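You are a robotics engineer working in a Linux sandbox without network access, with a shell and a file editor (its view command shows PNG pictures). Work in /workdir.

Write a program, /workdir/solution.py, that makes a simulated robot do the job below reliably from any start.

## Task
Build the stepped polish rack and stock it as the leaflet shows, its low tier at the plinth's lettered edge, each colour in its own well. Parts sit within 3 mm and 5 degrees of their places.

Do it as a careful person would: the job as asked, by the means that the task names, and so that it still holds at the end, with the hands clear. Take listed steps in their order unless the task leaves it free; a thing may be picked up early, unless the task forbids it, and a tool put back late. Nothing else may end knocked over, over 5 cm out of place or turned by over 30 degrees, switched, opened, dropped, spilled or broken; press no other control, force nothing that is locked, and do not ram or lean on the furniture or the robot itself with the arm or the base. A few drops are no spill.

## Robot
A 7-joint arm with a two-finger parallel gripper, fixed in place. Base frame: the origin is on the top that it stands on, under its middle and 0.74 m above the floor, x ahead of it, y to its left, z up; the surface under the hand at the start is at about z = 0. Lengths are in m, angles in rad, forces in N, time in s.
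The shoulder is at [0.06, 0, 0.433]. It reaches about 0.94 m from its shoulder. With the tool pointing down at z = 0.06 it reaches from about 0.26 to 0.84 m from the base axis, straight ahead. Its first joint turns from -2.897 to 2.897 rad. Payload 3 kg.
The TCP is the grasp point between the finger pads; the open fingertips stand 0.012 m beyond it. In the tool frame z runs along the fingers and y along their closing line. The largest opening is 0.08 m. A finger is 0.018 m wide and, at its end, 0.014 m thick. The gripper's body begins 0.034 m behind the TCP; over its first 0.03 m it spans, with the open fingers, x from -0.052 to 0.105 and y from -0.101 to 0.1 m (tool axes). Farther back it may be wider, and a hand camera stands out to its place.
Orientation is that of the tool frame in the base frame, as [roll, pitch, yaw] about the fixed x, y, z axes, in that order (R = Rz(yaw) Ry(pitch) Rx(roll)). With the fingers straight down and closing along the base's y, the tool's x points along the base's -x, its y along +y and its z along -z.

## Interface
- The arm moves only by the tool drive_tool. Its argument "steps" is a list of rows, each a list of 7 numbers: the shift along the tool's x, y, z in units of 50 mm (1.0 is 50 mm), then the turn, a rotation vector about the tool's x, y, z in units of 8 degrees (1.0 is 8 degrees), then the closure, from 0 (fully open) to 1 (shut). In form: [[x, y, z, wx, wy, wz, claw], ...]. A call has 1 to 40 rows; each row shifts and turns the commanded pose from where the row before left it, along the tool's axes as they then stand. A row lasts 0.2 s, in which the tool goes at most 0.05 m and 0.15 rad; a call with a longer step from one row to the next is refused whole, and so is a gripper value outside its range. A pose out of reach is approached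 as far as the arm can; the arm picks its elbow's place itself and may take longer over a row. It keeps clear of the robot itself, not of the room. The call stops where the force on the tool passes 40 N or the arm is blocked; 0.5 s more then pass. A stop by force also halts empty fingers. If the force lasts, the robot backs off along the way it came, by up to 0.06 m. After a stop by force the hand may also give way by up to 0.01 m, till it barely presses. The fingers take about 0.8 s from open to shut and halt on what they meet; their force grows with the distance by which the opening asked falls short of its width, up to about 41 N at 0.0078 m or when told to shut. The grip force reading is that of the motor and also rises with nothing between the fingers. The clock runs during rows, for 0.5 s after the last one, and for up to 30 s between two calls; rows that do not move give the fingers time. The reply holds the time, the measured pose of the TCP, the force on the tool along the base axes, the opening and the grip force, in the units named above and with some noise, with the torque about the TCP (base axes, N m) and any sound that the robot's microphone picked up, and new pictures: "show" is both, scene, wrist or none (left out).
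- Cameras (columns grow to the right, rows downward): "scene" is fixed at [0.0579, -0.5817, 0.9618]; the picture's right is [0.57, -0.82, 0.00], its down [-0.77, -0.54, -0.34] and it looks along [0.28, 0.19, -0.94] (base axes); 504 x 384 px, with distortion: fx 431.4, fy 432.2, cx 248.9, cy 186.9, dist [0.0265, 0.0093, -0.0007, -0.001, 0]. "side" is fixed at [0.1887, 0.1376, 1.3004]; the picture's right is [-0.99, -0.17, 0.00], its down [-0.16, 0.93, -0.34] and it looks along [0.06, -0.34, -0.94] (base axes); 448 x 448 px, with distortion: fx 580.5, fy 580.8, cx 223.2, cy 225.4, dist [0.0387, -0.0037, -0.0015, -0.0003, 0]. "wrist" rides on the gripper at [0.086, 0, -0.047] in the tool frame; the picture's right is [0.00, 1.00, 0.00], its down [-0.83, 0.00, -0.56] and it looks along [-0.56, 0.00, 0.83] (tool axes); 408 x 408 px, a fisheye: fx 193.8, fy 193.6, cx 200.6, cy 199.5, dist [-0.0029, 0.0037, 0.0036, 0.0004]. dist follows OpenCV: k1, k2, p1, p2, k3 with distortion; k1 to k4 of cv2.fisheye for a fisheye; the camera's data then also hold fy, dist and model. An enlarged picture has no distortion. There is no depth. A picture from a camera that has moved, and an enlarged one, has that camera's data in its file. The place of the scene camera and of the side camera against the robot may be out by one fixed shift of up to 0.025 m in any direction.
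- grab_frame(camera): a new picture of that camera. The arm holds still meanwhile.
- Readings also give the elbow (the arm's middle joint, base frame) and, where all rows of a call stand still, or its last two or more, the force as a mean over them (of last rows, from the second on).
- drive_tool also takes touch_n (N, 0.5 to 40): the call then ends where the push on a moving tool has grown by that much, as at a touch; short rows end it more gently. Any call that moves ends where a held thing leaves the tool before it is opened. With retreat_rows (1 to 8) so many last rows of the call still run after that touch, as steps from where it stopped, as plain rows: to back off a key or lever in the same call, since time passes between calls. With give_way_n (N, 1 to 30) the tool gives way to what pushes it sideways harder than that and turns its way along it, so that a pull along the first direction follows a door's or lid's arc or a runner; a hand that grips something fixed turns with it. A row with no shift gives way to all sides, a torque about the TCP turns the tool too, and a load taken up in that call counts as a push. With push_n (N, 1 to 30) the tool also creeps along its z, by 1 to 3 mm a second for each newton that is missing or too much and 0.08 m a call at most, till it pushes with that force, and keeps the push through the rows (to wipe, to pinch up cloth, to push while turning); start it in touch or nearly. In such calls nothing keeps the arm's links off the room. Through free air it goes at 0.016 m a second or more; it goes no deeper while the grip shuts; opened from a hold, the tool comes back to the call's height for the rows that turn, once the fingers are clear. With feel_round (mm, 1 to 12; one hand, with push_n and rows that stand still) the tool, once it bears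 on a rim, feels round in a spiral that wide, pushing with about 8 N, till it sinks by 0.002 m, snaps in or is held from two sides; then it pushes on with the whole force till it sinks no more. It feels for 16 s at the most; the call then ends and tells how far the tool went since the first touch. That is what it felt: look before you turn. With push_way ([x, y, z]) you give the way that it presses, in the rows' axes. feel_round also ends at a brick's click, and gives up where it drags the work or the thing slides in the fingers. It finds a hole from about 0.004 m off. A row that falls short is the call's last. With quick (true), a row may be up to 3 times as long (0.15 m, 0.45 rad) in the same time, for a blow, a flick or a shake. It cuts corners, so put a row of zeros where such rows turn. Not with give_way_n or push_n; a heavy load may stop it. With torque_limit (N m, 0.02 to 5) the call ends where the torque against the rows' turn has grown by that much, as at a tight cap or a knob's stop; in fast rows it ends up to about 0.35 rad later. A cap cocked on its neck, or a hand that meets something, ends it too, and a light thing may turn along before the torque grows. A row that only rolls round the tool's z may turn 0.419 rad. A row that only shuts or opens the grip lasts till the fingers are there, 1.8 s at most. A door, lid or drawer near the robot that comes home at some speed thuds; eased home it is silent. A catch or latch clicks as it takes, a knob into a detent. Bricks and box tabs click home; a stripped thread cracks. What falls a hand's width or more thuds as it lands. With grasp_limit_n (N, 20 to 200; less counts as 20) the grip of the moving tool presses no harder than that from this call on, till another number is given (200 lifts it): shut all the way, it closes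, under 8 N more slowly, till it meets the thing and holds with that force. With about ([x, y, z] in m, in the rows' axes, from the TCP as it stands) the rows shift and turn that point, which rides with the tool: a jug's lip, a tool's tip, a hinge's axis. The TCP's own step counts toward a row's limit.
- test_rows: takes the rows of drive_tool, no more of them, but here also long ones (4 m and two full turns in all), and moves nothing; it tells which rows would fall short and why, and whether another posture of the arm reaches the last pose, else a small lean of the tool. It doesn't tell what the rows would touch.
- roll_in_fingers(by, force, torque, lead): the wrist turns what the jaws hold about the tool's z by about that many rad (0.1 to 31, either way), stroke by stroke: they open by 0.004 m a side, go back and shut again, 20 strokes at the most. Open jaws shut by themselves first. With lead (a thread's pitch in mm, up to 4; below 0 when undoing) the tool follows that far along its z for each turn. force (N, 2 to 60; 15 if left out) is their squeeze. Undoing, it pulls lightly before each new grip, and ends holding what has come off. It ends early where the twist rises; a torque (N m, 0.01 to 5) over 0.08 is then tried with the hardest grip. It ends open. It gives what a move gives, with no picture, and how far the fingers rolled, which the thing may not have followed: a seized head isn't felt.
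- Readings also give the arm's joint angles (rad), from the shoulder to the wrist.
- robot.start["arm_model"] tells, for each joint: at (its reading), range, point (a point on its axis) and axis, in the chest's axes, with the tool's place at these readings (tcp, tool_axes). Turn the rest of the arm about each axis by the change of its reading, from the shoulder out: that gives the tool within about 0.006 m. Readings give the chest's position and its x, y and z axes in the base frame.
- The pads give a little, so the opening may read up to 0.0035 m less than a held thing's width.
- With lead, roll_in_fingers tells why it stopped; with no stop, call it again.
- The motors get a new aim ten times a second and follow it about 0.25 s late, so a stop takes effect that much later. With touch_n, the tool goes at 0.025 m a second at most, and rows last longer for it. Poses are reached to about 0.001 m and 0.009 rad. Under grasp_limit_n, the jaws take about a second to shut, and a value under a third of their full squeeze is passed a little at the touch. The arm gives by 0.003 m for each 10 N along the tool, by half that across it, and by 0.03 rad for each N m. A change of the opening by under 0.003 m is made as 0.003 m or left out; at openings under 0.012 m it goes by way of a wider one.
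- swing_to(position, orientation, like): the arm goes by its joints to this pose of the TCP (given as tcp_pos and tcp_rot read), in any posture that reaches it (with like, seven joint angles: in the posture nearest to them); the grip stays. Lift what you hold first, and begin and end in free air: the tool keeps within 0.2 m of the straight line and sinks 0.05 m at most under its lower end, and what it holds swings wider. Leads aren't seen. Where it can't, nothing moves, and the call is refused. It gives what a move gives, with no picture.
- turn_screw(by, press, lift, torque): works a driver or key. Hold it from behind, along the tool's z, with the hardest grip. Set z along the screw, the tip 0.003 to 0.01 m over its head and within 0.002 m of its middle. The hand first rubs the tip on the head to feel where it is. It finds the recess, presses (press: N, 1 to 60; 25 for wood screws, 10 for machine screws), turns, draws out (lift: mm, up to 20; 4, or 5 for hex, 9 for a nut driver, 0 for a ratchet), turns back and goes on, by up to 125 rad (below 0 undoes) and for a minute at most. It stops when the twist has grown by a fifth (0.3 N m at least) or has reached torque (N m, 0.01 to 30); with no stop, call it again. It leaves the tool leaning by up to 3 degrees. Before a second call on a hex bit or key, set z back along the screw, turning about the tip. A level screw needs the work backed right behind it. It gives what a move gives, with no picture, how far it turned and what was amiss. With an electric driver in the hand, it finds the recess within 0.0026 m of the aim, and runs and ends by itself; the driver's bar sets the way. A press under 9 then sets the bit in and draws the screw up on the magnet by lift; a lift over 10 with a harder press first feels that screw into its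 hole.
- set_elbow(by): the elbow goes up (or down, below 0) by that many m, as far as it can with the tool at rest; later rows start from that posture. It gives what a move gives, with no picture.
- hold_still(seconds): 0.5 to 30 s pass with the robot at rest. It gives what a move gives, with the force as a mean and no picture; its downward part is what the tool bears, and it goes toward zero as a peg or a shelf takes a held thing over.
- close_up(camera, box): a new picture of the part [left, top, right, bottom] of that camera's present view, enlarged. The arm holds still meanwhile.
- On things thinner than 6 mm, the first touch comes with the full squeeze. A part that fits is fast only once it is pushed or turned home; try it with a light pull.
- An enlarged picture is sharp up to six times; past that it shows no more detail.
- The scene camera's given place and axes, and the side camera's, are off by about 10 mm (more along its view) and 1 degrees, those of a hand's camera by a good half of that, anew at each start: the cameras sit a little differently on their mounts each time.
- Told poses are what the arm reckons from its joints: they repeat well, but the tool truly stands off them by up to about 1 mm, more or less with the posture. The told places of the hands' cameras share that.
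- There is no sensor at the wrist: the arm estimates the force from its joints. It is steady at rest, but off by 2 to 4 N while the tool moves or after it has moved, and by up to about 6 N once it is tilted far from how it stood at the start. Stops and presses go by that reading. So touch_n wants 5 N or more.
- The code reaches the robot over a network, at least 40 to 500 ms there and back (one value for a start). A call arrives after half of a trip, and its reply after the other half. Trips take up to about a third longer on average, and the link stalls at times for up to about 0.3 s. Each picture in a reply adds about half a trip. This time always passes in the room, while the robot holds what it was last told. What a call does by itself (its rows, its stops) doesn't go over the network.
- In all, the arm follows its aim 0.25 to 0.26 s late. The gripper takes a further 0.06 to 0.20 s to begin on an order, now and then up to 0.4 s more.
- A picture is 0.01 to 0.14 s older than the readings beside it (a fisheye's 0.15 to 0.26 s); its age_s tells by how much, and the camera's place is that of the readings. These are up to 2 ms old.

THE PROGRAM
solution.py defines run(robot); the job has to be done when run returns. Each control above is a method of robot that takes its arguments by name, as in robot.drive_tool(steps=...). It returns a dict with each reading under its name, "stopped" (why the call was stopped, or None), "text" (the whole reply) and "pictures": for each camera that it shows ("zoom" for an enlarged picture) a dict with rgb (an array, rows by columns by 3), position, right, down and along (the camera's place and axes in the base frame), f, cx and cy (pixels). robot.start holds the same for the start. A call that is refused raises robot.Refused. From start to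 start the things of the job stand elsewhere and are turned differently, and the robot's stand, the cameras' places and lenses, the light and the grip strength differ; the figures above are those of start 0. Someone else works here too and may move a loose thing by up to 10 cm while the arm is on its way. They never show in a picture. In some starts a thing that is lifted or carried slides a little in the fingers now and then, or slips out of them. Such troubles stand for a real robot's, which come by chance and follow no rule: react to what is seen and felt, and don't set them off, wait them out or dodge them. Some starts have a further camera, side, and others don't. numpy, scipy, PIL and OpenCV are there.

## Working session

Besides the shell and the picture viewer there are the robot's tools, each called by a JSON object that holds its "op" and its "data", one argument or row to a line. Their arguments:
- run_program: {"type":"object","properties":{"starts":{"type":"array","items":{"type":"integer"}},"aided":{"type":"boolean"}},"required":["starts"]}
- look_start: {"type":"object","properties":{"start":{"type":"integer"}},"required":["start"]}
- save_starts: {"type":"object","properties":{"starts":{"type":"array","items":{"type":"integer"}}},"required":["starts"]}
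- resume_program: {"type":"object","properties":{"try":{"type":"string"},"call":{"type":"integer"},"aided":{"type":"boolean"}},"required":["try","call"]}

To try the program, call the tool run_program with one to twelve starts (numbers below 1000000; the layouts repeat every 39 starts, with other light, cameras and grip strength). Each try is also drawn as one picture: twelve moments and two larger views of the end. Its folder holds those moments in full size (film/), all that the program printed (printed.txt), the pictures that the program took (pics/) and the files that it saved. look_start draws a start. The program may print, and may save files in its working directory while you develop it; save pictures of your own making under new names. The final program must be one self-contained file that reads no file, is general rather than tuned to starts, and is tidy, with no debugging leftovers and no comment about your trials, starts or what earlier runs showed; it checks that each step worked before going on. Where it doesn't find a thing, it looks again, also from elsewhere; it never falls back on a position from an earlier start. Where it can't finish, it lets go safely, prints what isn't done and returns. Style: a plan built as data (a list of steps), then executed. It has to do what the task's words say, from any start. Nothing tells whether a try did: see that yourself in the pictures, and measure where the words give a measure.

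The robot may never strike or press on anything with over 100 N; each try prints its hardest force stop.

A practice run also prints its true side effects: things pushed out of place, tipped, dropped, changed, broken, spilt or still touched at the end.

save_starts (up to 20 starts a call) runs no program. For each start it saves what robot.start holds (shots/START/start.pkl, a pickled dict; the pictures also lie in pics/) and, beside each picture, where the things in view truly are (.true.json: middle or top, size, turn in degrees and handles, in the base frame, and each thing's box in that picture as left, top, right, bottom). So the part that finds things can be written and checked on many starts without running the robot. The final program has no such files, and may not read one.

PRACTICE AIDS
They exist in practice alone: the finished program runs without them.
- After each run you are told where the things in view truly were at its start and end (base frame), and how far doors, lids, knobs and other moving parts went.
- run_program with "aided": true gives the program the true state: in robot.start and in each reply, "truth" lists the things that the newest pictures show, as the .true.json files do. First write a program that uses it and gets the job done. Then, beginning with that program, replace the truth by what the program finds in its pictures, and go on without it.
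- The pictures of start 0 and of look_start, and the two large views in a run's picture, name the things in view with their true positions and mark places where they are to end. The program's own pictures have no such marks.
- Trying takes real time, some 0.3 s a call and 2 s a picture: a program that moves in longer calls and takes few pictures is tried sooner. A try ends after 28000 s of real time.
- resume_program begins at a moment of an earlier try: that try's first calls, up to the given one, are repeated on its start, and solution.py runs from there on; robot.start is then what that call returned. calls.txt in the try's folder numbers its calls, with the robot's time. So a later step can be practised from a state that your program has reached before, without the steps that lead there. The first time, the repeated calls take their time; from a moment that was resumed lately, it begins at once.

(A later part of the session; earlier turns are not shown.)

```bash
cd /workdir; cat solution.py; cat dev/wrap.py; wc -l src/*; df -h . | tail -1; ls
```

```text
import sys; sys.path.insert(0,'/workdir/dev')
import wrap
def run(robot):
    S=wrap.load(); wrap.make(S,None,dict(side=.5,tier=.4,rail=.4,bottle=.2))[0](robot)
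"""dev only: logging around the built program"""
import sys,time,traceback,pickle,os; sys.path.insert(0,'/workdir/dev')
import builtins,numpy as np,cv2,re
def pack(b): return (b.shape.name,b.colour,b.pose.copy())
def make(S,after=None,drops=None):
    log=open('log.txt','w')
    def say(*a): print(*a,file=log,flush=True)
    np.set_printoptions(precision=2,suppress=True,linewidth=220)
    def both(*a): say('PRINT',*a); print(*a)
    S.print=both; S.say=say
    CALLS=[]
    class R:
        def __init__(s,r): s._r=r; s.start=r.start; s.Refused=r.Refused; s.n=0; s.truth=None; s.clock=0; s.last=r.start
        def __getattr__(s,name):
            def call(**kw):
                s.n+=1
                try: r=getattr(s._r,name)(**kw)
                except s.Refused as e: s.n-=1; say('   #%d %s REFUSED %s from %s to %s'%(s.n,name,str(e)[:200],list(s.last['joint angles']),np.round(kw.get('like',[]),3).tolist())); raise
                if 'tcp_pos' in r: CALLS.append((s.n,name,{k:r[k] for k in ('clock','tcp_pos','tcp_rot','force','joint angles','gripper_width','stopped')}))
                if 'truth' in r: s.truth=r['truth']
                s.clock=r.get('clock',s.clock)
                if 'tcp_pos' in r: s.last=r
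                if name=='swing_to' and np.abs(np.array(r['joint angles'])-kw['like'])[[1,3,4,5,6]].max()>.12: say('   #%d swing ended off by'%s.n,np.array(r['joint angles'])-kw['like'])
                for p in r.get('pictures',{}).values(): p['n']=s.n
                snd=re.findall(r'(?im)^.*(?:sound|heard|click|thud).*$',r.get('text',''))
                if r.get('stopped') or snd: say('   #%d %s t=%.0f F=%s w=%s %s %s'%(s.n,name,s.clock,r.get('force'),r.get('gripper_width'),(r.get('stopped') or '')[:80]+' at %s'%r.get('tcp_pos'),snd))
                return r
            return call
    init=S.View.__init__
    def vinit(self,picture,*a,**k): init(self,picture,*a,**k); self.n=picture.get('n',0)
    S.View.__init__=vinit
    fit=S.fit; FITS=[]
    def lfit(freedoms,views,scene=(),reaches=(4,2.5,1.5,1,0.7),mount=None):
        who=sys._getframe(1).f_code.co_name
        before=[pack(b) for f in freedoms for b in f.bodies]
        fit(freedoms,views,scene,reaches,mount)
        if who in('settle','add_landmarks') or (who=='fitted' and reaches[-1]>1): return
        say('   fit %s #%d:'%(who,views[-1].n),' | '.join('%s %s %s'%(f.bodies[0].shape.name,np.round(f.moved*1000,1),' '.join('%.2f'%b.support for b in f.bodies)) for f in freedoms[:1 if mount else 9]),('mount %s'%(S.offset(np.eye(4),mount.pose)*1000)) if mount else '')
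        FITS.append(dict(who=who,views=[(v.n,v.pose,v.tool,v.screens,v.mount.pose) for v in views],before=before,after=[pack(b) for f in freedoms for b in f.bodies],scene=[pack(b) for b in scene]))
    S.fit=lfit
    def around(cls,name,f,post=None):
        if not hasattr(cls,name): return
        g=getattr(cls,name)
        def h(self,*a,**k):
            f and f(self,*a,**k); r=g(self,*a,**k); post and post(self,r,*a,**k); return r
        setattr(cls,name,h)
    def ontake(job,kind,tr):
        g=tr.grasp.pose; say('  take #%d t=%.0f'%(job.arm.robot.n,job.arm.robot.clock),tr.part.shape.name,tr.part.colour,tr.part.place*1000,'w %.0f'%(tr.grasp.width*1000),'tool z',g[:3,2],'at',g[:3,3]*1000,'cost %.1f %.1f'%(tr.take.cost,tr.put.cost),tr.take.joints)
    def onattempt(job,step):
        b=job.bench; say('STEP',step.name,'#%d t=%.0f'%(job.arm.robot.n,job.arm.robot.clock))
        pickle.dump(dict(loose=[pack(x)+(x.astray,) for x in b.loose],built={k:pack(x) for k,x in b.built.items()},white=b.white,ground=b.ground,mount=job.arm.mount.pose,vacated=[pack(x) for x in b.vacated],fixtures=[pack(x) for x in b.fixtures],goal=job.arm.goal,claw=job.arm.claw,last_seen={(k[0].name,k[1]):v for k,v in b.last_seen.items()}),open('state_%04d.pkl'%job.arm.robot.n,'wb'))
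    def aftergrip(job,r,*a,**k):
        first=getattr(job,'_g0',None)
        say('   grip slid',S.offset(first,job.grasp.pose)*1000,'w %.1f'%(job.arm.opening*1000),'sup %.2f'%job.bench.held.support)
    def ontook(job,r,kind,tr): job._g0=tr.grasp.pose.copy(); say('   took w %.1f F %s'%(job.arm.opening*1000,job.arm.robot.last.get('gripper_force')))
    around(S.Job,'take',ontake,ontook); around(S.Job,'attempt',onattempt); around(S.Job,'measure_grip',None,aftergrip)
    around(S.Job,'lower',None,lambda job,r,*a,**k:say('   lowered: short %.1f'%(r*1000),job.arm.robot.last.get('force')))
    note=S.Arm._note; SHORT=[]
    def lnote(arm,reply,goal):
        try: return note(arm,reply,goal)
        finally:
            if goal is not None and not arm.stopped:
                g=S.gap(arm.pose,goal); SHORT.append(g)
                if g[0]>.001 or g[1]>.01: say('   #%d off goal by %.1f mm %.3f rad'%(arm.robot.n,g[0]*1000,g[1]),S.offset(goal,arm.pose)[:3]*1000,arm.joints)
    S.Arm._note=lnote
    def truth_of(job,step):
        name={'side':'stepped side','tier':'rack tier','rail':'guard rail','bottle':'gel polish'}[step.kind.shape.name]
        T=job.arm.robot.truth; T=T['things'] if isinstance(T,dict) else T
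        known=[b for b in job.bench.bodies if b.shape is step.kind.shape]
        for t in T or []:
            if t['name']==name:
                d=min([np.linalg.norm(b.place-t['centre']) for b in known]+[1])
                if d>.004 or t['tilt']>3: say('   TRUTH',name,np.array(t['centre'])*1000,'yaw',t['yaw'],'tilt',t['tilt'],t['foot_top_z'],'nearest known %.0f mm'%(d*1000))
    search=S.Job.search
    def lsearch(job,step):
        try: search(job,step)
        finally: truth_of(job,step)
    S.Job.search=lsearch
    around(S.Job,'straighten',lambda job,r:say('   STRAIGHTEN'))
    if drops:
        rng=np.random.default_rng(int(time.time()*1000)%2**31+os.getpid()); insert=S.Job.insert; seen=set()
        def dropping(job,step,leg):
            if step.name not in seen and rng.random()<drops.get(step.name,drops[step.kind.shape.name]):
                seen.add(step.name); arm=job.arm; u=rng.uniform(-.15,1.25); end=S.along(leg.way,leg.pose@job.grasp.pose)[-1]
                if u>1: job.travel(end,leg.joints)
                elif u>0:
                    here,stops,there=S.passage(job.bench.room(),job.solids(),arm.goal,arm.joints,end,leg.joints)
                    arm.move(here); arm.swing(arm.joints+u*(stops[0]-arm.joints))
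                say('INJECT drop of',step.name,'u %.2f'%u,arm.pose[:3,3]*1000,'#%d'%arm.robot.n)
                v=rng.normal(0,.25,2) if 0<u<1 else np.zeros(2); o=1-(job.grasp.width+.008)/.08
                arm.robot.drive_tool(steps=[[v[0],v[1],0,0,0,0,o]]*2+[[-v[0],-v[1],0,0,0,0,o]]*2)
                arm._note(arm.robot.drive_tool(steps=[[0]*6+[1]]),None)
            seen.add(step.name)
            return insert(job,step,leg)
        S.Job.insert=dropping
    def run(robot):
        t=time.time(); r=R(robot)
        try: (after or S.run)(r)
        except BaseException: say(traceback.format_exc()); print('EXC',traceback.format_exc()[-200:])
        pickle.dump(FITS,open('fits.pkl','wb'))
        import resource; say('goal errors (50, 90, 99 %)',np.percentile(np.array(SHORT or [(0,0)])*1000,[50,90,99],axis=0).T.tolist()); pickle.dump(CALLS,open('calls.pkl','wb')); say('real %.0f s, cpu %.0f, rss %.0f MB, clock %.0f, calls %d'%(time.time()-t,time.process_time(),resource.getrusage(0).ru_maxrss/1e3,r.clock,r.n))
    return run,say
def load():
    import build,types
    S=types.ModuleType('_sol'); sys.modules['_sol']=S
    src=build.source(); open('program.py','w').write(src); exec(compile(src,'program.py','exec'),S.__dict__); return S
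def restore(S,robot,path):
    """a Job in the state saved at the beginning of an attempt"""
    d=pickle.load(open(path,'rb')); SH={s.name:s for s in (S.PLINTH,S.SIDE,S.TIER,S.RAIL,S.BOTTLE,S.LEAFLET,S.SIDE.holder,S.RAIL.holder)}; SH['holder']=S.SIDE.holder
    B=lambda t:S.Body(SH[t[0]],t[2],t[1],astray=len(t)>3 and t[3])
    job=S.Job(robot); b=job.bench
    b.loose=[B(t) for t in d['loose']]; b.built={k:B(t) for k,t in d['built'].items()}; b.vacated=[B(t) for t in d['vacated']]; b.fixtures=[B(t) for t in d['fixtures']]
    b.white,b.ground=d['white'],d['ground']; b.last_seen={(SH[k[0]],k[1]):v for k,v in d['last_seen'].items()}
    job.arm.mount.pose,job.arm.goal,job.arm.claw=d['mount'],d['goal'],d['claw']
    return job
    82 src/a_geometry.py
   250 src/b_shapes.py
   262 src/c_vision.py
   136 src/d_finding.py
   240 src/e_arm.py
   107 src/f_control.py
   133 src/g_plan.py
   238 src/h_bench.py
   194 src/i_routes.py
   223 src/j_scout.py
   289 src/k_job.py
  2154 total
/dev/vda        252G  2.2G   79G   3% /
dev
pics
runs
shots
solution.py
src
start0
view
```

```bash
cd /workdir; cat src/f_control.py src/g_plan.py
```

```text
# ---------------------------------------------------------------- commanding the robot

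WIDEST = 0.08


class Trouble(Exception):
    """Something did not go as planned; the step that met it is tried again."""
    weight = 1


class Absence(Trouble):
    """A thing was not found in a thorough search."""
    weight = 3


class Impasse(Trouble):
    """There is no way to go on with a step as things stand."""
    weight = 6


class Hindrance(Trouble):
    """The arm did not get to where it was sent."""


class Arm:
    """The robot's controls in terms of poses, with its latest readings."""

    def __init__(self, robot):
        self.robot = robot
        self.mount = Body(None, np.eye(4))
        self.claw = 0.0
        self.holding = None
        self._note(robot.start, None)

    def _note(self, reply, goal):
        self.pose = shift(*reply["tcp_pos"])
        self.pose[:3, :3] = Rotation.from_euler("xyz", reply["tcp_rot"]).as_matrix()
        self.joints = np.array(reply["joint angles"], float)
        self.opening = float(reply["gripper_width"])
        self.stopped = reply["stopped"]
        shortfall = np.max(np.array(gap(self.pose, goal)) / (1.5 * MM, 0.015)) if goal is not None else math.inf
        self.goal = self.pose if self.stopped or shortfall > 1 else goal
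        if self.holding is not None and (self.opening < self.holding / 3 or "left the tool" in (self.stopped or "")):
            self.holding = None
            raise Trouble("the part slipped out of the fingers")
        if "blocked" in (self.stopped or "") or (goal is not None and not self.stopped and shortfall > 3):
            raise Hindrance(f"the arm falls short ({self.stopped or 'out of reach'})")
        return not self.stopped

    def swing(self, joints, pose=None, splits=2):
        """Goes by the joints to a posture: in halves if the robot finds no way there, and at last by rows."""
        pose = forward(joints)[0][0] if pose is None else pose
        angles = Rotation.from_matrix(pose[:3, :3]).as_euler("xyz")
        try:
            reply = self.robot.swing_to(position=pose[:3, 3].tolist(), orientation=angles.tolist(), like=joints.tolist())
        except self.robot.Refused:
            if splits:
                self.swing((self.joints + joints) / 2, None, splits - 1)
                self.swing(joints, pose, splits - 1)
            else:
                self.move(*forward(np.linspace(self.joints, joints, 8)[1:-1])[0], pose)
        else:
            if not self._note(reply, pose):
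                raise Hindrance(f"the arm was held up ({self.stopped})")

    def drive(self, *route, stride=0.025, **options):
        """Moves straight from pose to pose; tells whether the tool got through without a stop."""
        poses = [self.goal]
        for pose in route:
            if max(gap(poses[-1], pose)) > 0.02 * MM:
                poses += between(poses[-1], pose, stride, 4 * stride)
        rows = [offset(a, b) / np.repeat([0.05, 8 * DEG], 3) for a, b in zip(poses, poses[1:])]
        for first in range(0, len(rows), 40):
            steps = [row.tolist() + [self.claw] for row in rows[first:first + 40]]
            if not self._note(self.robot.drive_tool(steps=steps, **options), poses[first + len(steps)]):
                return False
        return True

    def move(self, *route, **options):
        """Like drive, where a stop means trouble."""
        if not self.drive(*route, **options):
            raise Hindrance(f"the hand was held up ({self.stopped})")

    def set_fingers(self, opening):
        claw, self.holding = float(np.clip(1 - opening / WIDEST, 0, 1)), None
        if claw != self.claw:
            self.claw = claw
            self._note(self.robot.drive_tool(steps=[[0.0] * 6 + [claw]]), self.goal)

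    def look(self, points=(), field=0.07):
        """A whole picture, then enlarged ones that cover the points with fields about that wide."""
        self._note(self.robot.hold_still(seconds=0.5), self.goal)
        whole = View(self.robot.grab_frame(camera="wrist")["pictures"]["wrist"], self.opening, self.mount)
        return [whole] + self.zoom(whole, points, field)

    def zoom(self, whole, points, field=0.07):
        views = []
        for point in points:
            pixel = whole.pixels(point)
            if whole.framed(pixel, 10) and not any(view.framed(view.pixels(point), 70) for view in views):
                half = np.clip(whole.focal[0] * field / 2 / np.linalg.norm(point - whole.pose[:3, 3]), 30, 75)
                centre = np.clip(pixel, half, whole.size - half)
                reply = self.robot.close_up(camera="wrist", box=[int(v) for v in np.r_[centre - half, centre + half]])
                views.append(View(reply["pictures"]["zoom"], self.opening, self.mount))
        return views


# ---------------------------------------------------------------- ways to hold the parts

@dataclass(eq=False)
class Grasp:
    """The tool's pose in a part's axes, the width it holds, the opening it comes with, and what speaks against it."""
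    pose: np.ndarray
    width: float
    opening: float
    cost: float
    rough: bool = False


@dataclass(eq=False)
class Kind:
    """How one kind of part is handled: its grasps, the turns that leave it alike, how deep it goes in, where it waits
    over its seat, its points that are worth a close look, how far (degrees) it tends to turn between the pads, and
    the leans at which it can stay in its seat."""
    shape: Shape
    grasps: list
    twins: list
    depth: float
    hover: tuple
    marks: list
    play: tuple
    wobble: tuple = (0,)


def spins(count):
    return [turn(EZ * 2 * math.pi * k / count) for k in range(count)]


def leaning(place, azimuth, pitch=0, roll=0):
    return aim(place, azimuth * DEG, pitch * DEG, roll * DEG)


def grazing(rest, point, azimuth, pitch, clear):
    """The tool, in the axes of a resting part, with its lowest fingertips at a point but just clear of the floor."""
    tool = leaning((0, 0, 0), azimuth, pitch)
    tip = carry(tool, (-0.009 * np.clip(pitch / 15, -1, 1), 0, 0.012))
    tool[:3, 3] = *(carry(rest, point) - tip)[:2], clear - carry(tool, fingertips(0))[:, 2].min()
    return inverse(rest) @ tool


def raising(rest, point, foot, pitch, clear):
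    """A grazing tool that leans so that the lying part can be stood up with the direction foot pointing down."""
    azimuth = math.atan2(*(rest[:3, :3] @ foot)[1::-1]) / DEG
    return grazing(rest, point, azimuth + 180 * (pitch < 0), pitch, clear)


def side_grasps():
    by_faces = [Grasp(leaning((0, 0.034, 0.088), azimuth, pitch), 2 * SIDE_HALF, 0.024, cost + (pitch / 25) ** 2)
                for azimuth, cost in ((-90, 0), (90, 1.5)) for pitch in (0, 10, -10, 20, -20, 30, -30)]
    return by_faces + [Grasp(raising(rest, (0, STEP_RUN, 0.086), -EZ, pitch, MM), STEP_RUN, 0.062, cost)
                       for rest in SIDE.falls for pitch, cost in ((-32, 4), (45, 5), (35, 6))]


def tier_grasps():
    across = [Grasp(grazing(np.eye(4), (x * MM, 0, 0), azimuth, pitch, MM), 2 * TIER_Y, 0.053, (x / 30) ** 2 + (pitch / 15) ** 2)
              for x in (0, 20, -20, 40, -40) for azimuth in (0, 180) for pitch in (0, 12, -12, 25)]
    by_wells = [Grasp(leaning((0, WELL_Y, TIER_TOP - (8.5 - abs(pitch) / 8) * MM), azimuth, pitch) @ shift(z=-0.012),
                      0.067, 0.076, 4 + (pitch / 30) ** 2, abs(pitch) > 10)
                for azimuth in (-90, 90) for pitch in (0, 8, -8, -15, -20, -25, -30)]
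    by_an_end = [Grasp(raising(rest, (0.08 * end, 0, 0), -end * EX, pitch, MM), width, width + 0.01, 8, True)
                 for rest, width in zip(TIER.rests + TIER.falls, [2 * TIER_Y] * 2 + [TIER_TOP] * 2)
                 for end in (1, -1) for pitch in (45, -35)]
    return across + by_wells + by_an_end


def rail_grasps():
    by_bar = [Grasp(leaning((x * MM, 0, BAR_HEIGHT), 0, pitch, roll) @ shift(z=-reach * MM), 2 * BAR_RADIUS, 0.014,
                    (x / 15) ** 2 + (pitch / 8) ** 2 + (roll / 6) ** 2 + reach / 8)
              for x in range(-30, 46, 15) for pitch in (0, 12, -12) for roll in (0, 5, -5, 10, -10) for reach in (0, 4, 7.5)]
    return by_bar + [Grasp(raising(RAIL.falls[0], (x, 0, 0.023), -EZ, pitch, 0.2 * MM), 2 * BAR_RADIUS, 0.016, cost)
                     for x in (-LEG_X, LEG_X) for pitch, cost in ((-33, 4), (45, 6))]


def bottle_grasps():
    return ([Grasp(leaning((0, 0, 0.057), 0, pitch), 2 * CAP_RADIUS, 0.025, (pitch / 30) ** 2, pitch < -12)
             for pitch in (0, 15, -10, 30, -25)]
            + [Grasp(raising(BOTTLE.rests[1], (0, 0, 0.052), -EZ, pitch, 1.5 * MM), 2 * CAP_RADIUS, 0.028, cost, True)
               for pitch, cost in ((45, 3), (-33, 4))])


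SIDES = Kind(SIDE, side_grasps(), spins(1), SLOT_DEPTH, (0.03, 0, 0.025), [pin_foot(0), pin_foot(1)], (0.03, 2.5, 0.1))
TIERS = Kind(TIER, tier_grasps(), spins(1), PIN_HEIGHT, (0, -0.01, 0.04), [(x, 0, TIER_TOP) for x in (-0.075, 0.075)], (0.5, 2.5, 0.5))
RAILS = Kind(RAIL, rail_grasps(), spins(2), LEG_DEPTH, (0, 0, 0.022), [(x, 0, 0.028) for x in (-LEG_X, LEG_X)], (1, 0.7, 0.3), (0, -5, 5))
BOTTLES = Kind(BOTTLE, bottle_grasps(), spins(24), WELL_DEPTH, (0, 0, 0.025), [(0, 0, 0.03)], (0.3, 0.6, 0.3))


# ---------------------------------------------------------------- the plan

@dataclass(eq=False)
class Step:
    """A part to be fitted. Each mate names a host, a point of the host, and the point of the part that goes there."""
    name: str
    kind: Kind
    mates: list
    colour: str = ""

    @property
    def sort(self):
        return self.kind.shape, self.colour

    @property
    def hosts(self):
        return list(dict.fromkeys(host for host, _, _ in self.mates))

    @property
    def needs(self):
        """The steps that must be done first; among the rails and among the bottles the order is free."""
        return [step.name for step in PLAN[:PLAN.index(self)] if step.kind is not self.kind or self.kind in (SIDES, TIERS)]


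TIER_NAMES = ["low tier", "middle tier", "top tier"]
SIDE_PLACES = {"left side": -SIDE_X, "right side": SIDE_X}
COLOURS = [["red", "orange", "yellow"], ["green", "teal", "blue"], ["purple", "pink", "black"]]

PLAN = (
    [Step(name, SIDES, [("plinth", (x, y, PLINTH_TOP - SLOT_DEPTH), (0, y, 0)) for y in (-0.06, 0.06)])
     for name, x in SIDE_PLACES.items()]
    + [Step(tier, TIERS, [(side, pin_foot(k), (x, 0, 0)) for side, x in SIDE_PLACES.items()])
       for k, tier in enumerate(TIER_NAMES)]
    + [Step(f"rail of the {tier}", RAILS, [(tier, (x, LEG_Y, TIER_TOP - LEG_DEPTH), (x, 0, 0)) for x in (-LEG_X, LEG_X)])
       for tier in TIER_NAMES]
    + [Step(f"{colour} bottle", BOTTLES, [(tier, (x, WELL_Y, TIER_TOP - WELL_DEPTH), (0, 0, 0))], colour)
       for tier, row in zip(TIER_NAMES, COLOURS) for x, colour in zip((-WELL_X, 0, WELL_X), row)]
)

HOMES = {"plinth": np.zeros(3)}
for planned in PLAN:
    HOMES[planned.name] = np.mean([HOMES[host] + point - np.array(own) for host, point, own in planned.mates], 0)
```

{"op": "run_program", "data": {
  "starts": [24,6,1,35,14,17],
  "aided": true
}}

```text
start 24: the program ran to its end; ended at 328 s after 163 calls; force stops 0; side effects: none; picture: runs/022_start24/film.png
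truly, at the start (base frame, m): rack plinth middle [0.315, -0.015, 0.01], turned -90.0 degrees; stepped side middle [0.393, 0.246, 0.066], turned 172.0 degrees; stepped side middle [0.443, 0.239, 0.066], turned 172.0 degrees; rack tier middle [0.193, 0.275, 0.016], turned -98.0 degrees; guard rail middle [0.38, -0.28, 0.026], turned -90.0 degrees; gel polish middle [0.213, -0.267, 0.042], turned 76.0 degrees; gel polish middle [0.317, -0.364, 0.042], turned 125.0 degrees; gel polish middle [0.265, -0.214, 0.042], turned -90.0 degrees; rack tier middle [0.267, 0.264, 0.016], turned -98.0 degrees; guard rail middle [0.415, -0.28, 0.026], turned -90.0 degrees; gel polish middle [0.265, -0.346, 0.042], turned -90.0 degrees; gel polish middle [0.109, -0.237, 0.034], turned -126.0 degrees; gel polish middle [0.323, -0.28, 0.042], turned -90.0 degrees; rack tier middle [0.34, 0.254, 0.016], turned -98.0 degrees; guard rail middle [0.45, -0.28, 0.026], turned -90.0 degrees; gel polish middle [0.269, -0.272, 0.042], turned 36.0 degrees
truly, at the end (base frame, m): rack plinth middle [0.315, -0.015, 0.01], turned -90.0 degrees; stepped side middle [0.315, -0.1, 0.065], turned -90.0 degrees; stepped side middle [0.315, 0.07, 0.065], turned -90.0 degrees; rack tier middle [0.193, 0.275, 0.016], turned -98.0 degrees; guard rail middle [0.38, -0.28, 0.026], turned -90.0 degrees; gel polish middle [0.213, -0.267, 0.042], turned 76.0 degrees; gel polish middle [0.317, -0.364, 0.042], turned 125.0 degrees; gel polish middle [0.265, -0.214, 0.042], turned -90.0 degrees; rack tier middle [0.267, 0.264, 0.016], turned -98.0 degrees; guard rail middle [0.415, -0.28, 0.026], turned -90.0 degrees; gel polish middle [0.265, -0.346, 0.042], turned -90.0 degrees; gel polish middle [0.109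, -0.237, 0.034], turned -126.0 degrees; gel polish middle [0.323, -0.28, 0.042], turned -90.0 degrees; rack tier middle [0.143, -0.019, 0.008], turned -87.0 degrees; guard rail middle [0.45, -0.28, 0.026], turned -90.0 degrees; gel polish middle [0.269, -0.272, 0.042], turned 36.0 degrees
right side: the part slipped out of the fingers
low tier: the part slipped out of the fingers
another viewpoint is needed: the arm falls short (out of reach)
low tier: there is no way to take the part
low tier: there is no way to take the part
Not done: low tier, middle tier, top tier, rail of the low tier, rail of the middle tier, rail of the top tier, red bottle, orange bottle, yellow bottle, green bottle, teal bottle, blue bottle, purple bottle, pink bottle, black bottle

start 6: the program ran to its end; ended at 190 s after 81 calls; force stops 0; side effects: none; picture: runs/022_start6/film.png
truly, at the start (base frame, m): rack plinth middle [0.305, -0.004, 0.01], turned -94.0 degrees; stepped side middle [0.39, 0.255, 0.066], turned 175.0 degrees; stepped side middle [0.44, 0.25, 0.066], turned 175.0 degrees; rack tier middle [0.189, 0.273, 0.016], turned -95.0 degrees; guard rail middle [0.382, -0.272, 0.026], turned -88.0 degrees; gel polish middle [0.124, -0.25, 0.034], turned -135.0 degrees; gel polish middle [0.347, -0.329, 0.042], turned -39.0 degrees; gel polish middle [0.258, -0.228, 0.042], turned -160.0 degrees; rack tier middle [0.263, 0.266, 0.016], turned -95.0 degrees; guard rail middle [0.417, -0.271, 0.026], turned -88.0 degrees; gel polish middle [0.27, -0.342, 0.042], turned -88.0 degrees; gel polish middle [0.194, -0.25, 0.042], turned -134.0 degrees; gel polish middle [0.326, -0.274, 0.042], turned -88.0 degrees; rack tier middle [0.337, 0.26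, 0.016], turned -95.0 degrees; guard rail middle [0.452, -0.269, 0.026], turned -88.0 degrees; gel polish middle [0.255, -0.303, 0.042], turned 92.0 degrees
truly, at the end (base frame, m): rack plinth middle [0.305, -0.004, 0.01], turned -94.0 degrees; stepped side middle [0.541, 0.285, 0.011], turned -71.0 degrees; stepped side middle [0.311, 0.081, 0.065], turned -94.0 degrees; rack tier middle [0.189, 0.273, 0.016], turned -95.0 degrees; guard rail middle [0.382, -0.272, 0.026], turned -88.0 degrees; gel polish middle [0.124, -0.25, 0.034], turned -135.0 degrees; gel polish middle [0.347, -0.329, 0.042], turned -39.0 degrees; gel polish middle [0.258, -0.228, 0.042], turned -160.0 degrees; rack tier middle [0.263, 0.266, 0.016], turned -95.0 degrees; guard rail middle [0.417, -0.271, 0.026], turned -88.0 degrees; gel polish middle [0.27, -0.342, 0.042], turned -88.0 degrees; gel polish middle [0.194, -0.25, 0.042], turned -134.0 degrees; gel polish middle [0.326, -0.274, 0.042], turned -88.0 degrees; rack tier middle [0.337, 0.26, 0.016], turned -95.0 degrees; guard rail middle [0.452, -0.269, 0.026], turned -88.0 degrees; gel polish middle [0.255, -0.303, 0.042], turned 92.0 degrees
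right side: the part slipped out of the fingers
right side: there is no way to take the part
right side: there is no way to take the part
Not done: right side, low tier, middle tier, top tier, rail of the low tier, rail of the middle tier, rail of the top tier, red bottle, orange bottle, yellow bottle, green bottle, teal bottle, blue bottle, purple bottle, pink bottle, black bottle

start 1: the program ran to its end; ended at 400 s after 166 calls; force stops 0; side effects: none; picture: runs/022_start1/film.png
truly, at the start (base frame, m): rack plinth middle [0.312, -0.124, 0.01], turned -86.0 degrees; stepped side middle [0.394, 0.156, 0.066], turned 166.0 degrees; stepped side middle [0.442, 0.143, 0.066], turned 166.0 degrees; rack tier middle [0.198, 0.206, 0.016], turned -104.0 degrees; guard rail middle [0.38, -0.38, 0.026], turned -90.0 degrees; gel polish middle [0.207, -0.38, 0.042], turned -90.0 degrees; gel polish middle [0.323, -0.427, 0.042], turned 151.0 degrees; gel polish middle [0.238, -0.326, 0.042], turned 129.0 degrees; rack tier middle [0.27, 0.188, 0.016], turned -104.0 degrees; guard rail middle [0.415, -0.38, 0.026], turned -90.0 degrees; gel polish middle [0.265, -0.446, 0.042], turned -90.0 degrees; gel polish middle [0.109, -0.318, 0.034], turned -65.0 degrees; gel polish middle [0.323, -0.38, 0.042], turned -90.0 degrees; rack tier middle [0.342, 0.169, 0.016], turned -104.0 degrees; guard rail middle [0.45, -0.38, 0.026], turned -90.0 degrees; gel polish middle [0.265, -0.38, 0.042], turned -90.0 degrees
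truly, at the end (base frame, m): rack plinth middle [0.333, -0.123, 0.01], turned -86.0 degrees; stepped side middle [0.34, -0.207, 0.065], turned -86.0 degrees; stepped side middle [0.328, -0.038, 0.065], turned -86.0 degrees; rack tier middle [0.198, 0.206, 0.016], turned -104.0 degrees; guard rail middle [0.38, -0.38, 0.026], turned -90.0 degrees; gel polish middle [0.207, -0.38, 0.042], turned -90.0 degrees; gel polish middle [0.323, -0.427, 0.042], turned 151.0 degrees; gel polish middle [0.238, -0.326, 0.042], turned 129.0 degrees; rack tier middle [0.285, -0.127, 0.049], turned -86.0 degrees; guard rail middle [0.415, -0.38, 0.026], turned -90.0 degrees; gel polish middle [0.265, -0.446, 0.042], turned -90.0 degrees; gel polish middle [0.109, -0.318, 0.034], turned -65.0 degrees; gel polish middle [0.323, -0.38, 0.042], turned -90.0 degrees; rack tier middle [0.478, 0.11, 0.014], turned -104.0 degrees; guard rail middle [0.45, -0.38, 0.026], turned -90.0 degrees; gel polish middle [0.265, -0.38, 0.042], turned -90.0 degrees
right side: the part slipped out of the fingers
middle tier: the part slipped out of the fingers
middle tier: there is no way to take the part
middle tier: there is no way to take the part
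Not done: middle tier, top tier, rail of the low tier, rail of the middle tier, rail of the top tier, red bottle, orange bottle, yellow bottle, green bottle, teal bottle, blue bottle, purple bottle, pink bottle, black bottle

start 35: the program ran to its end; ended at 167 s after 52 calls; force stops 0; side effects: none; picture: runs/022_start35/film.png
truly, at the start (base frame, m): rack plinth middle [0.333, -0.022, 0.01], turned -92.0 degrees; stepped side middle [0.39, 0.254, 0.066], turned -175.0 degrees; stepped side middle [0.44, 0.259, 0.066], turned -175.0 degrees; rack tier middle [0.189, 0.235, 0.016], turned -85.0 degrees; guard rail middle [0.38, -0.28, 0.026], turned -90.0 degrees; gel polish middle [0.215, -0.309, 0.042], turned 75.0 degrees; gel polish middle [0.323, -0.346, 0.042], turned -90.0 degrees; gel polish middle [0.265, -0.214, 0.042], turned -90.0 degrees; rack tier middle [0.263, 0.242, 0.016], turned -85.0 degrees; guard rail middle [0.415, -0.28, 0.026], turned -90.0 degrees; gel polish middle [0.265, -0.346, 0.042], turned -90.0 degrees; gel polish middle [0.13, -0.28, 0.034], turned -145.0 degrees; gel polish middle [0.343, -0.292, 0.042], turned -72.0 degrees; rack tier middle [0.336, 0.249, 0.016], turned -85.0 degrees; guard rail middle [0.45, -0.28, 0.026], turned -90.0 degrees; gel polish middle [0.265, -0.28, 0.042], turned -90.0 degrees
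truly, at the end (base frame, m): rack plinth middle [0.333, -0.022, 0.01], turned -92.0 degrees; stepped side middle [0.39, 0.254, 0.066], turned -175.0 degrees; stepped side middle [0.535, 0.23, 0.005], turned 156.0 degrees; rack tier middle [0.189, 0.235, 0.016], turned -85.0 degrees; guard rail middle [0.38, -0.28, 0.026], turned -90.0 degrees; gel polish middle [0.215, -0.309, 0.042], turned 75.0 degrees; gel polish middle [0.323, -0.346, 0.042], turned -90.0 degrees; gel polish middle [0.265, -0.214, 0.042], turned -90.0 degrees; rack tier middle [0.263, 0.242, 0.016], turned -85.0 degrees; guard rail middle [0.415, -0.28, 0.026], turned -90.0 degrees; gel polish middle [0.265, -0.346, 0.042], turned -90.0 degrees; gel polish middle [0.13, -0.28, 0.034], turned -145.0 degrees; gel polish middle [0.343, -0.292, 0.042], turned -72.0 degrees; rack tier middle [0.336, 0.249, 0.016], turned -85.0 degrees; guard rail middle [0.45, -0.28, 0.026], turned -90.0 degrees; gel polish middle [0.265, -0.28, 0.042], turned -90.0 degrees
left side: the part slipped out of the fingers
left side: there is no way to take the part
left side: there is no way to take the part
Not done: left side, right side, low tier, middle tier, top tier, rail of the low tier, rail of the middle tier, rail of the top tier, red bottle, orange bottle, yellow bottle, green bottle, teal bottle, blue bottle, purple bottle, pink bottle, black bottle

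start 14: the program ran to its end; ended at 473 s after 211 calls; force stops 0; side effects: none; picture: runs/022_start14/film.png
truly, at the start (base frame, m): rack plinth middle [0.361, -0.115, 0.01], turned 172.0 degrees; stepped side middle [0.405, 0.157, 0.066], turned -179.0 degrees; stepped side middle [0.455, 0.158, 0.066], turned -179.0 degrees; rack tier middle [0.203, 0.153, 0.016], turned -89.0 degrees; guard rail middle [0.38, -0.38, 0.026], turned -90.0 degrees; gel polish middle [0.099, -0.337, 0.034], turned -130.0 degrees; gel polish middle [0.31, -0.471, 0.042], turned 97.0 degrees; gel polish middle [0.265, -0.314, 0.042], turned -90.0 degrees; rack tier middle [0.277, 0.155, 0.016], turned -89.0 degrees; guard rail middle [0.415, -0.38, 0.026], turned -90.0 degrees; gel polish middle [0.232, -0.471, 0.042], turned 154.0 degrees; gel polish middle [0.189, -0.327, 0.042], turned 58.0 degrees; gel polish middle [0.336, -0.405, 0.042], turned -29.0 degrees; rack tier middle [0.351, 0.156, 0.016], turned -89.0 degrees; guard rail middle [0.45, -0.38, 0.026], turned -90.0 degrees; gel polish middle [0.276, -0.387, 0.042], turned -59.0 degrees
truly, at the end (base frame, m): rack plinth middle [0.361, -0.115, 0.01], turned 172.0 degrees; stepped side middle [0.446, -0.126, 0.071], turned 173.0 degrees; stepped side middle [0.277, -0.104, 0.065], turned 172.0 degrees; rack tier middle [0.203, 0.153, 0.016], turned -89.0 degrees; guard rail middle [0.38, -0.38, 0.026], turned -90.0 degrees; gel polish middle [0.099, -0.337, 0.034], turned -130.0 degrees; gel polish middle [0.31, -0.471, 0.042], turned 97.0 degrees; gel polish middle [0.265, -0.314, 0.042], turned -90.0 degrees; rack tier middle [0.277, 0.155, 0.016], turned -89.0 degrees; guard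 rail middle [0.415, -0.38, 0.026], turned -90.0 degrees; gel polish middle [0.232, -0.471, 0.042], turned 154.0 degrees; gel polish middle [0.189, -0.327, 0.042], turned 58.0 degrees; gel polish middle [0.336, -0.405, 0.042], turned -29.0 degrees; rack tier middle [0.368, -0.066, 0.05], turned 172.0 degrees; guard rail middle [0.45, -0.38, 0.026], turned -90.0 degrees; gel polish middle [0.276, -0.387, 0.042], turned -59.0 degrees
right side: the part slipped out of the fingers
low tier: the part slipped out of the fingers
low tier: the part does not sit right
low tier: there is no way to take the part
low tier: there is no way to take the part
Not done: low tier, middle tier, top tier, rail of the low tier, rail of the middle tier, rail of the top tier, red bottle, orange bottle, yellow bottle, green bottle, teal bottle, blue bottle, purple bottle, pink bottle, black bottle

start 17: the program ran to its end; ended at 347 s after 166 calls; force stops 0; side effects: none; picture: runs/022_start17/film.png
truly, at the start (base frame, m): rack plinth middle [0.343, -0.126, 0.01], turned 36.0 degrees; stepped side middle [0.384, 0.154, 0.066], turned 175.0 degrees; stepped side middle [0.434, 0.15, 0.066], turned 175.0 degrees; rack tier middle [0.182, 0.172, 0.016], turned -95.0 degrees; guard rail middle [0.38, -0.38, 0.026], turned -90.0 degrees; gel polish middle [0.207, -0.38, 0.042], turned -90.0 degrees; gel polish middle [0.311, -0.462, 0.042], turned -17.0 degrees; gel polish middle [0.265, -0.314, 0.042], turned -90.0 degrees; rack tier middle [0.256, 0.165, 0.016], turned -95.0 degrees; guard rail middle [0.415, -0.38, 0.026], turned -90.0 degrees; gel polish middle [0.265, -0.446, 0.042], turned -90.0 degrees; gel polish middle [0.126, -0.327, 0.034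], turned -52.0 degrees; gel polish middle [0.323, -0.38, 0.042], turned -90.0 degrees; rack tier middle [0.33, 0.159, 0.016], turned -95.0 degrees; guard rail middle [0.45, -0.38, 0.026], turned -90.0 degrees; gel polish middle [0.265, -0.38, 0.042], turned -90.0 degrees
truly, at the end (base frame, m): rack plinth middle [0.343, -0.126, 0.01], turned 36.0 degrees; stepped side middle [0.274, -0.175, 0.065], turned 36.0 degrees; stepped side middle [0.412, -0.076, 0.065], turned 36.0 degrees; rack tier middle [0.182, 0.172, 0.016], turned -95.0 degrees; guard rail middle [0.38, -0.38, 0.026], turned -90.0 degrees; gel polish middle [0.207, -0.38, 0.042], turned -90.0 degrees; gel polish middle [0.311, -0.462, 0.042], turned -17.0 degrees; gel polish middle [0.265, -0.314, 0.042], turned -90.0 degrees; rack tier middle [0.37, -0.164, 0.073], turned 36.0 degrees; guard rail middle [0.415, -0.38, 0.026], turned -90.0 degrees; gel polish middle [0.265, -0.446, 0.042], turned -90.0 degrees; gel polish middle [0.126, -0.327, 0.034], turned -52.0 degrees; gel polish middle [0.323, -0.38, 0.042], turned -90.0 degrees; rack tier middle [0.373, -0.166, 0.049], turned 36.0 degrees; guard rail middle [0.45, -0.38, 0.026], turned -90.0 degrees; gel polish middle [0.265, -0.38, 0.042], turned -90.0 degrees
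middle tier: the part slipped out of the fingers
middle tier: there is no way to take the part
middle tier: there is no way to take the part
Not done: middle tier, top tier, rail of the low tier, rail of the middle tier, rail of the top tier, red bottle, orange bottle, yellow bottle, green bottle, teal bottle, blue bottle, purple bottle, pink bottle, black bottle
```

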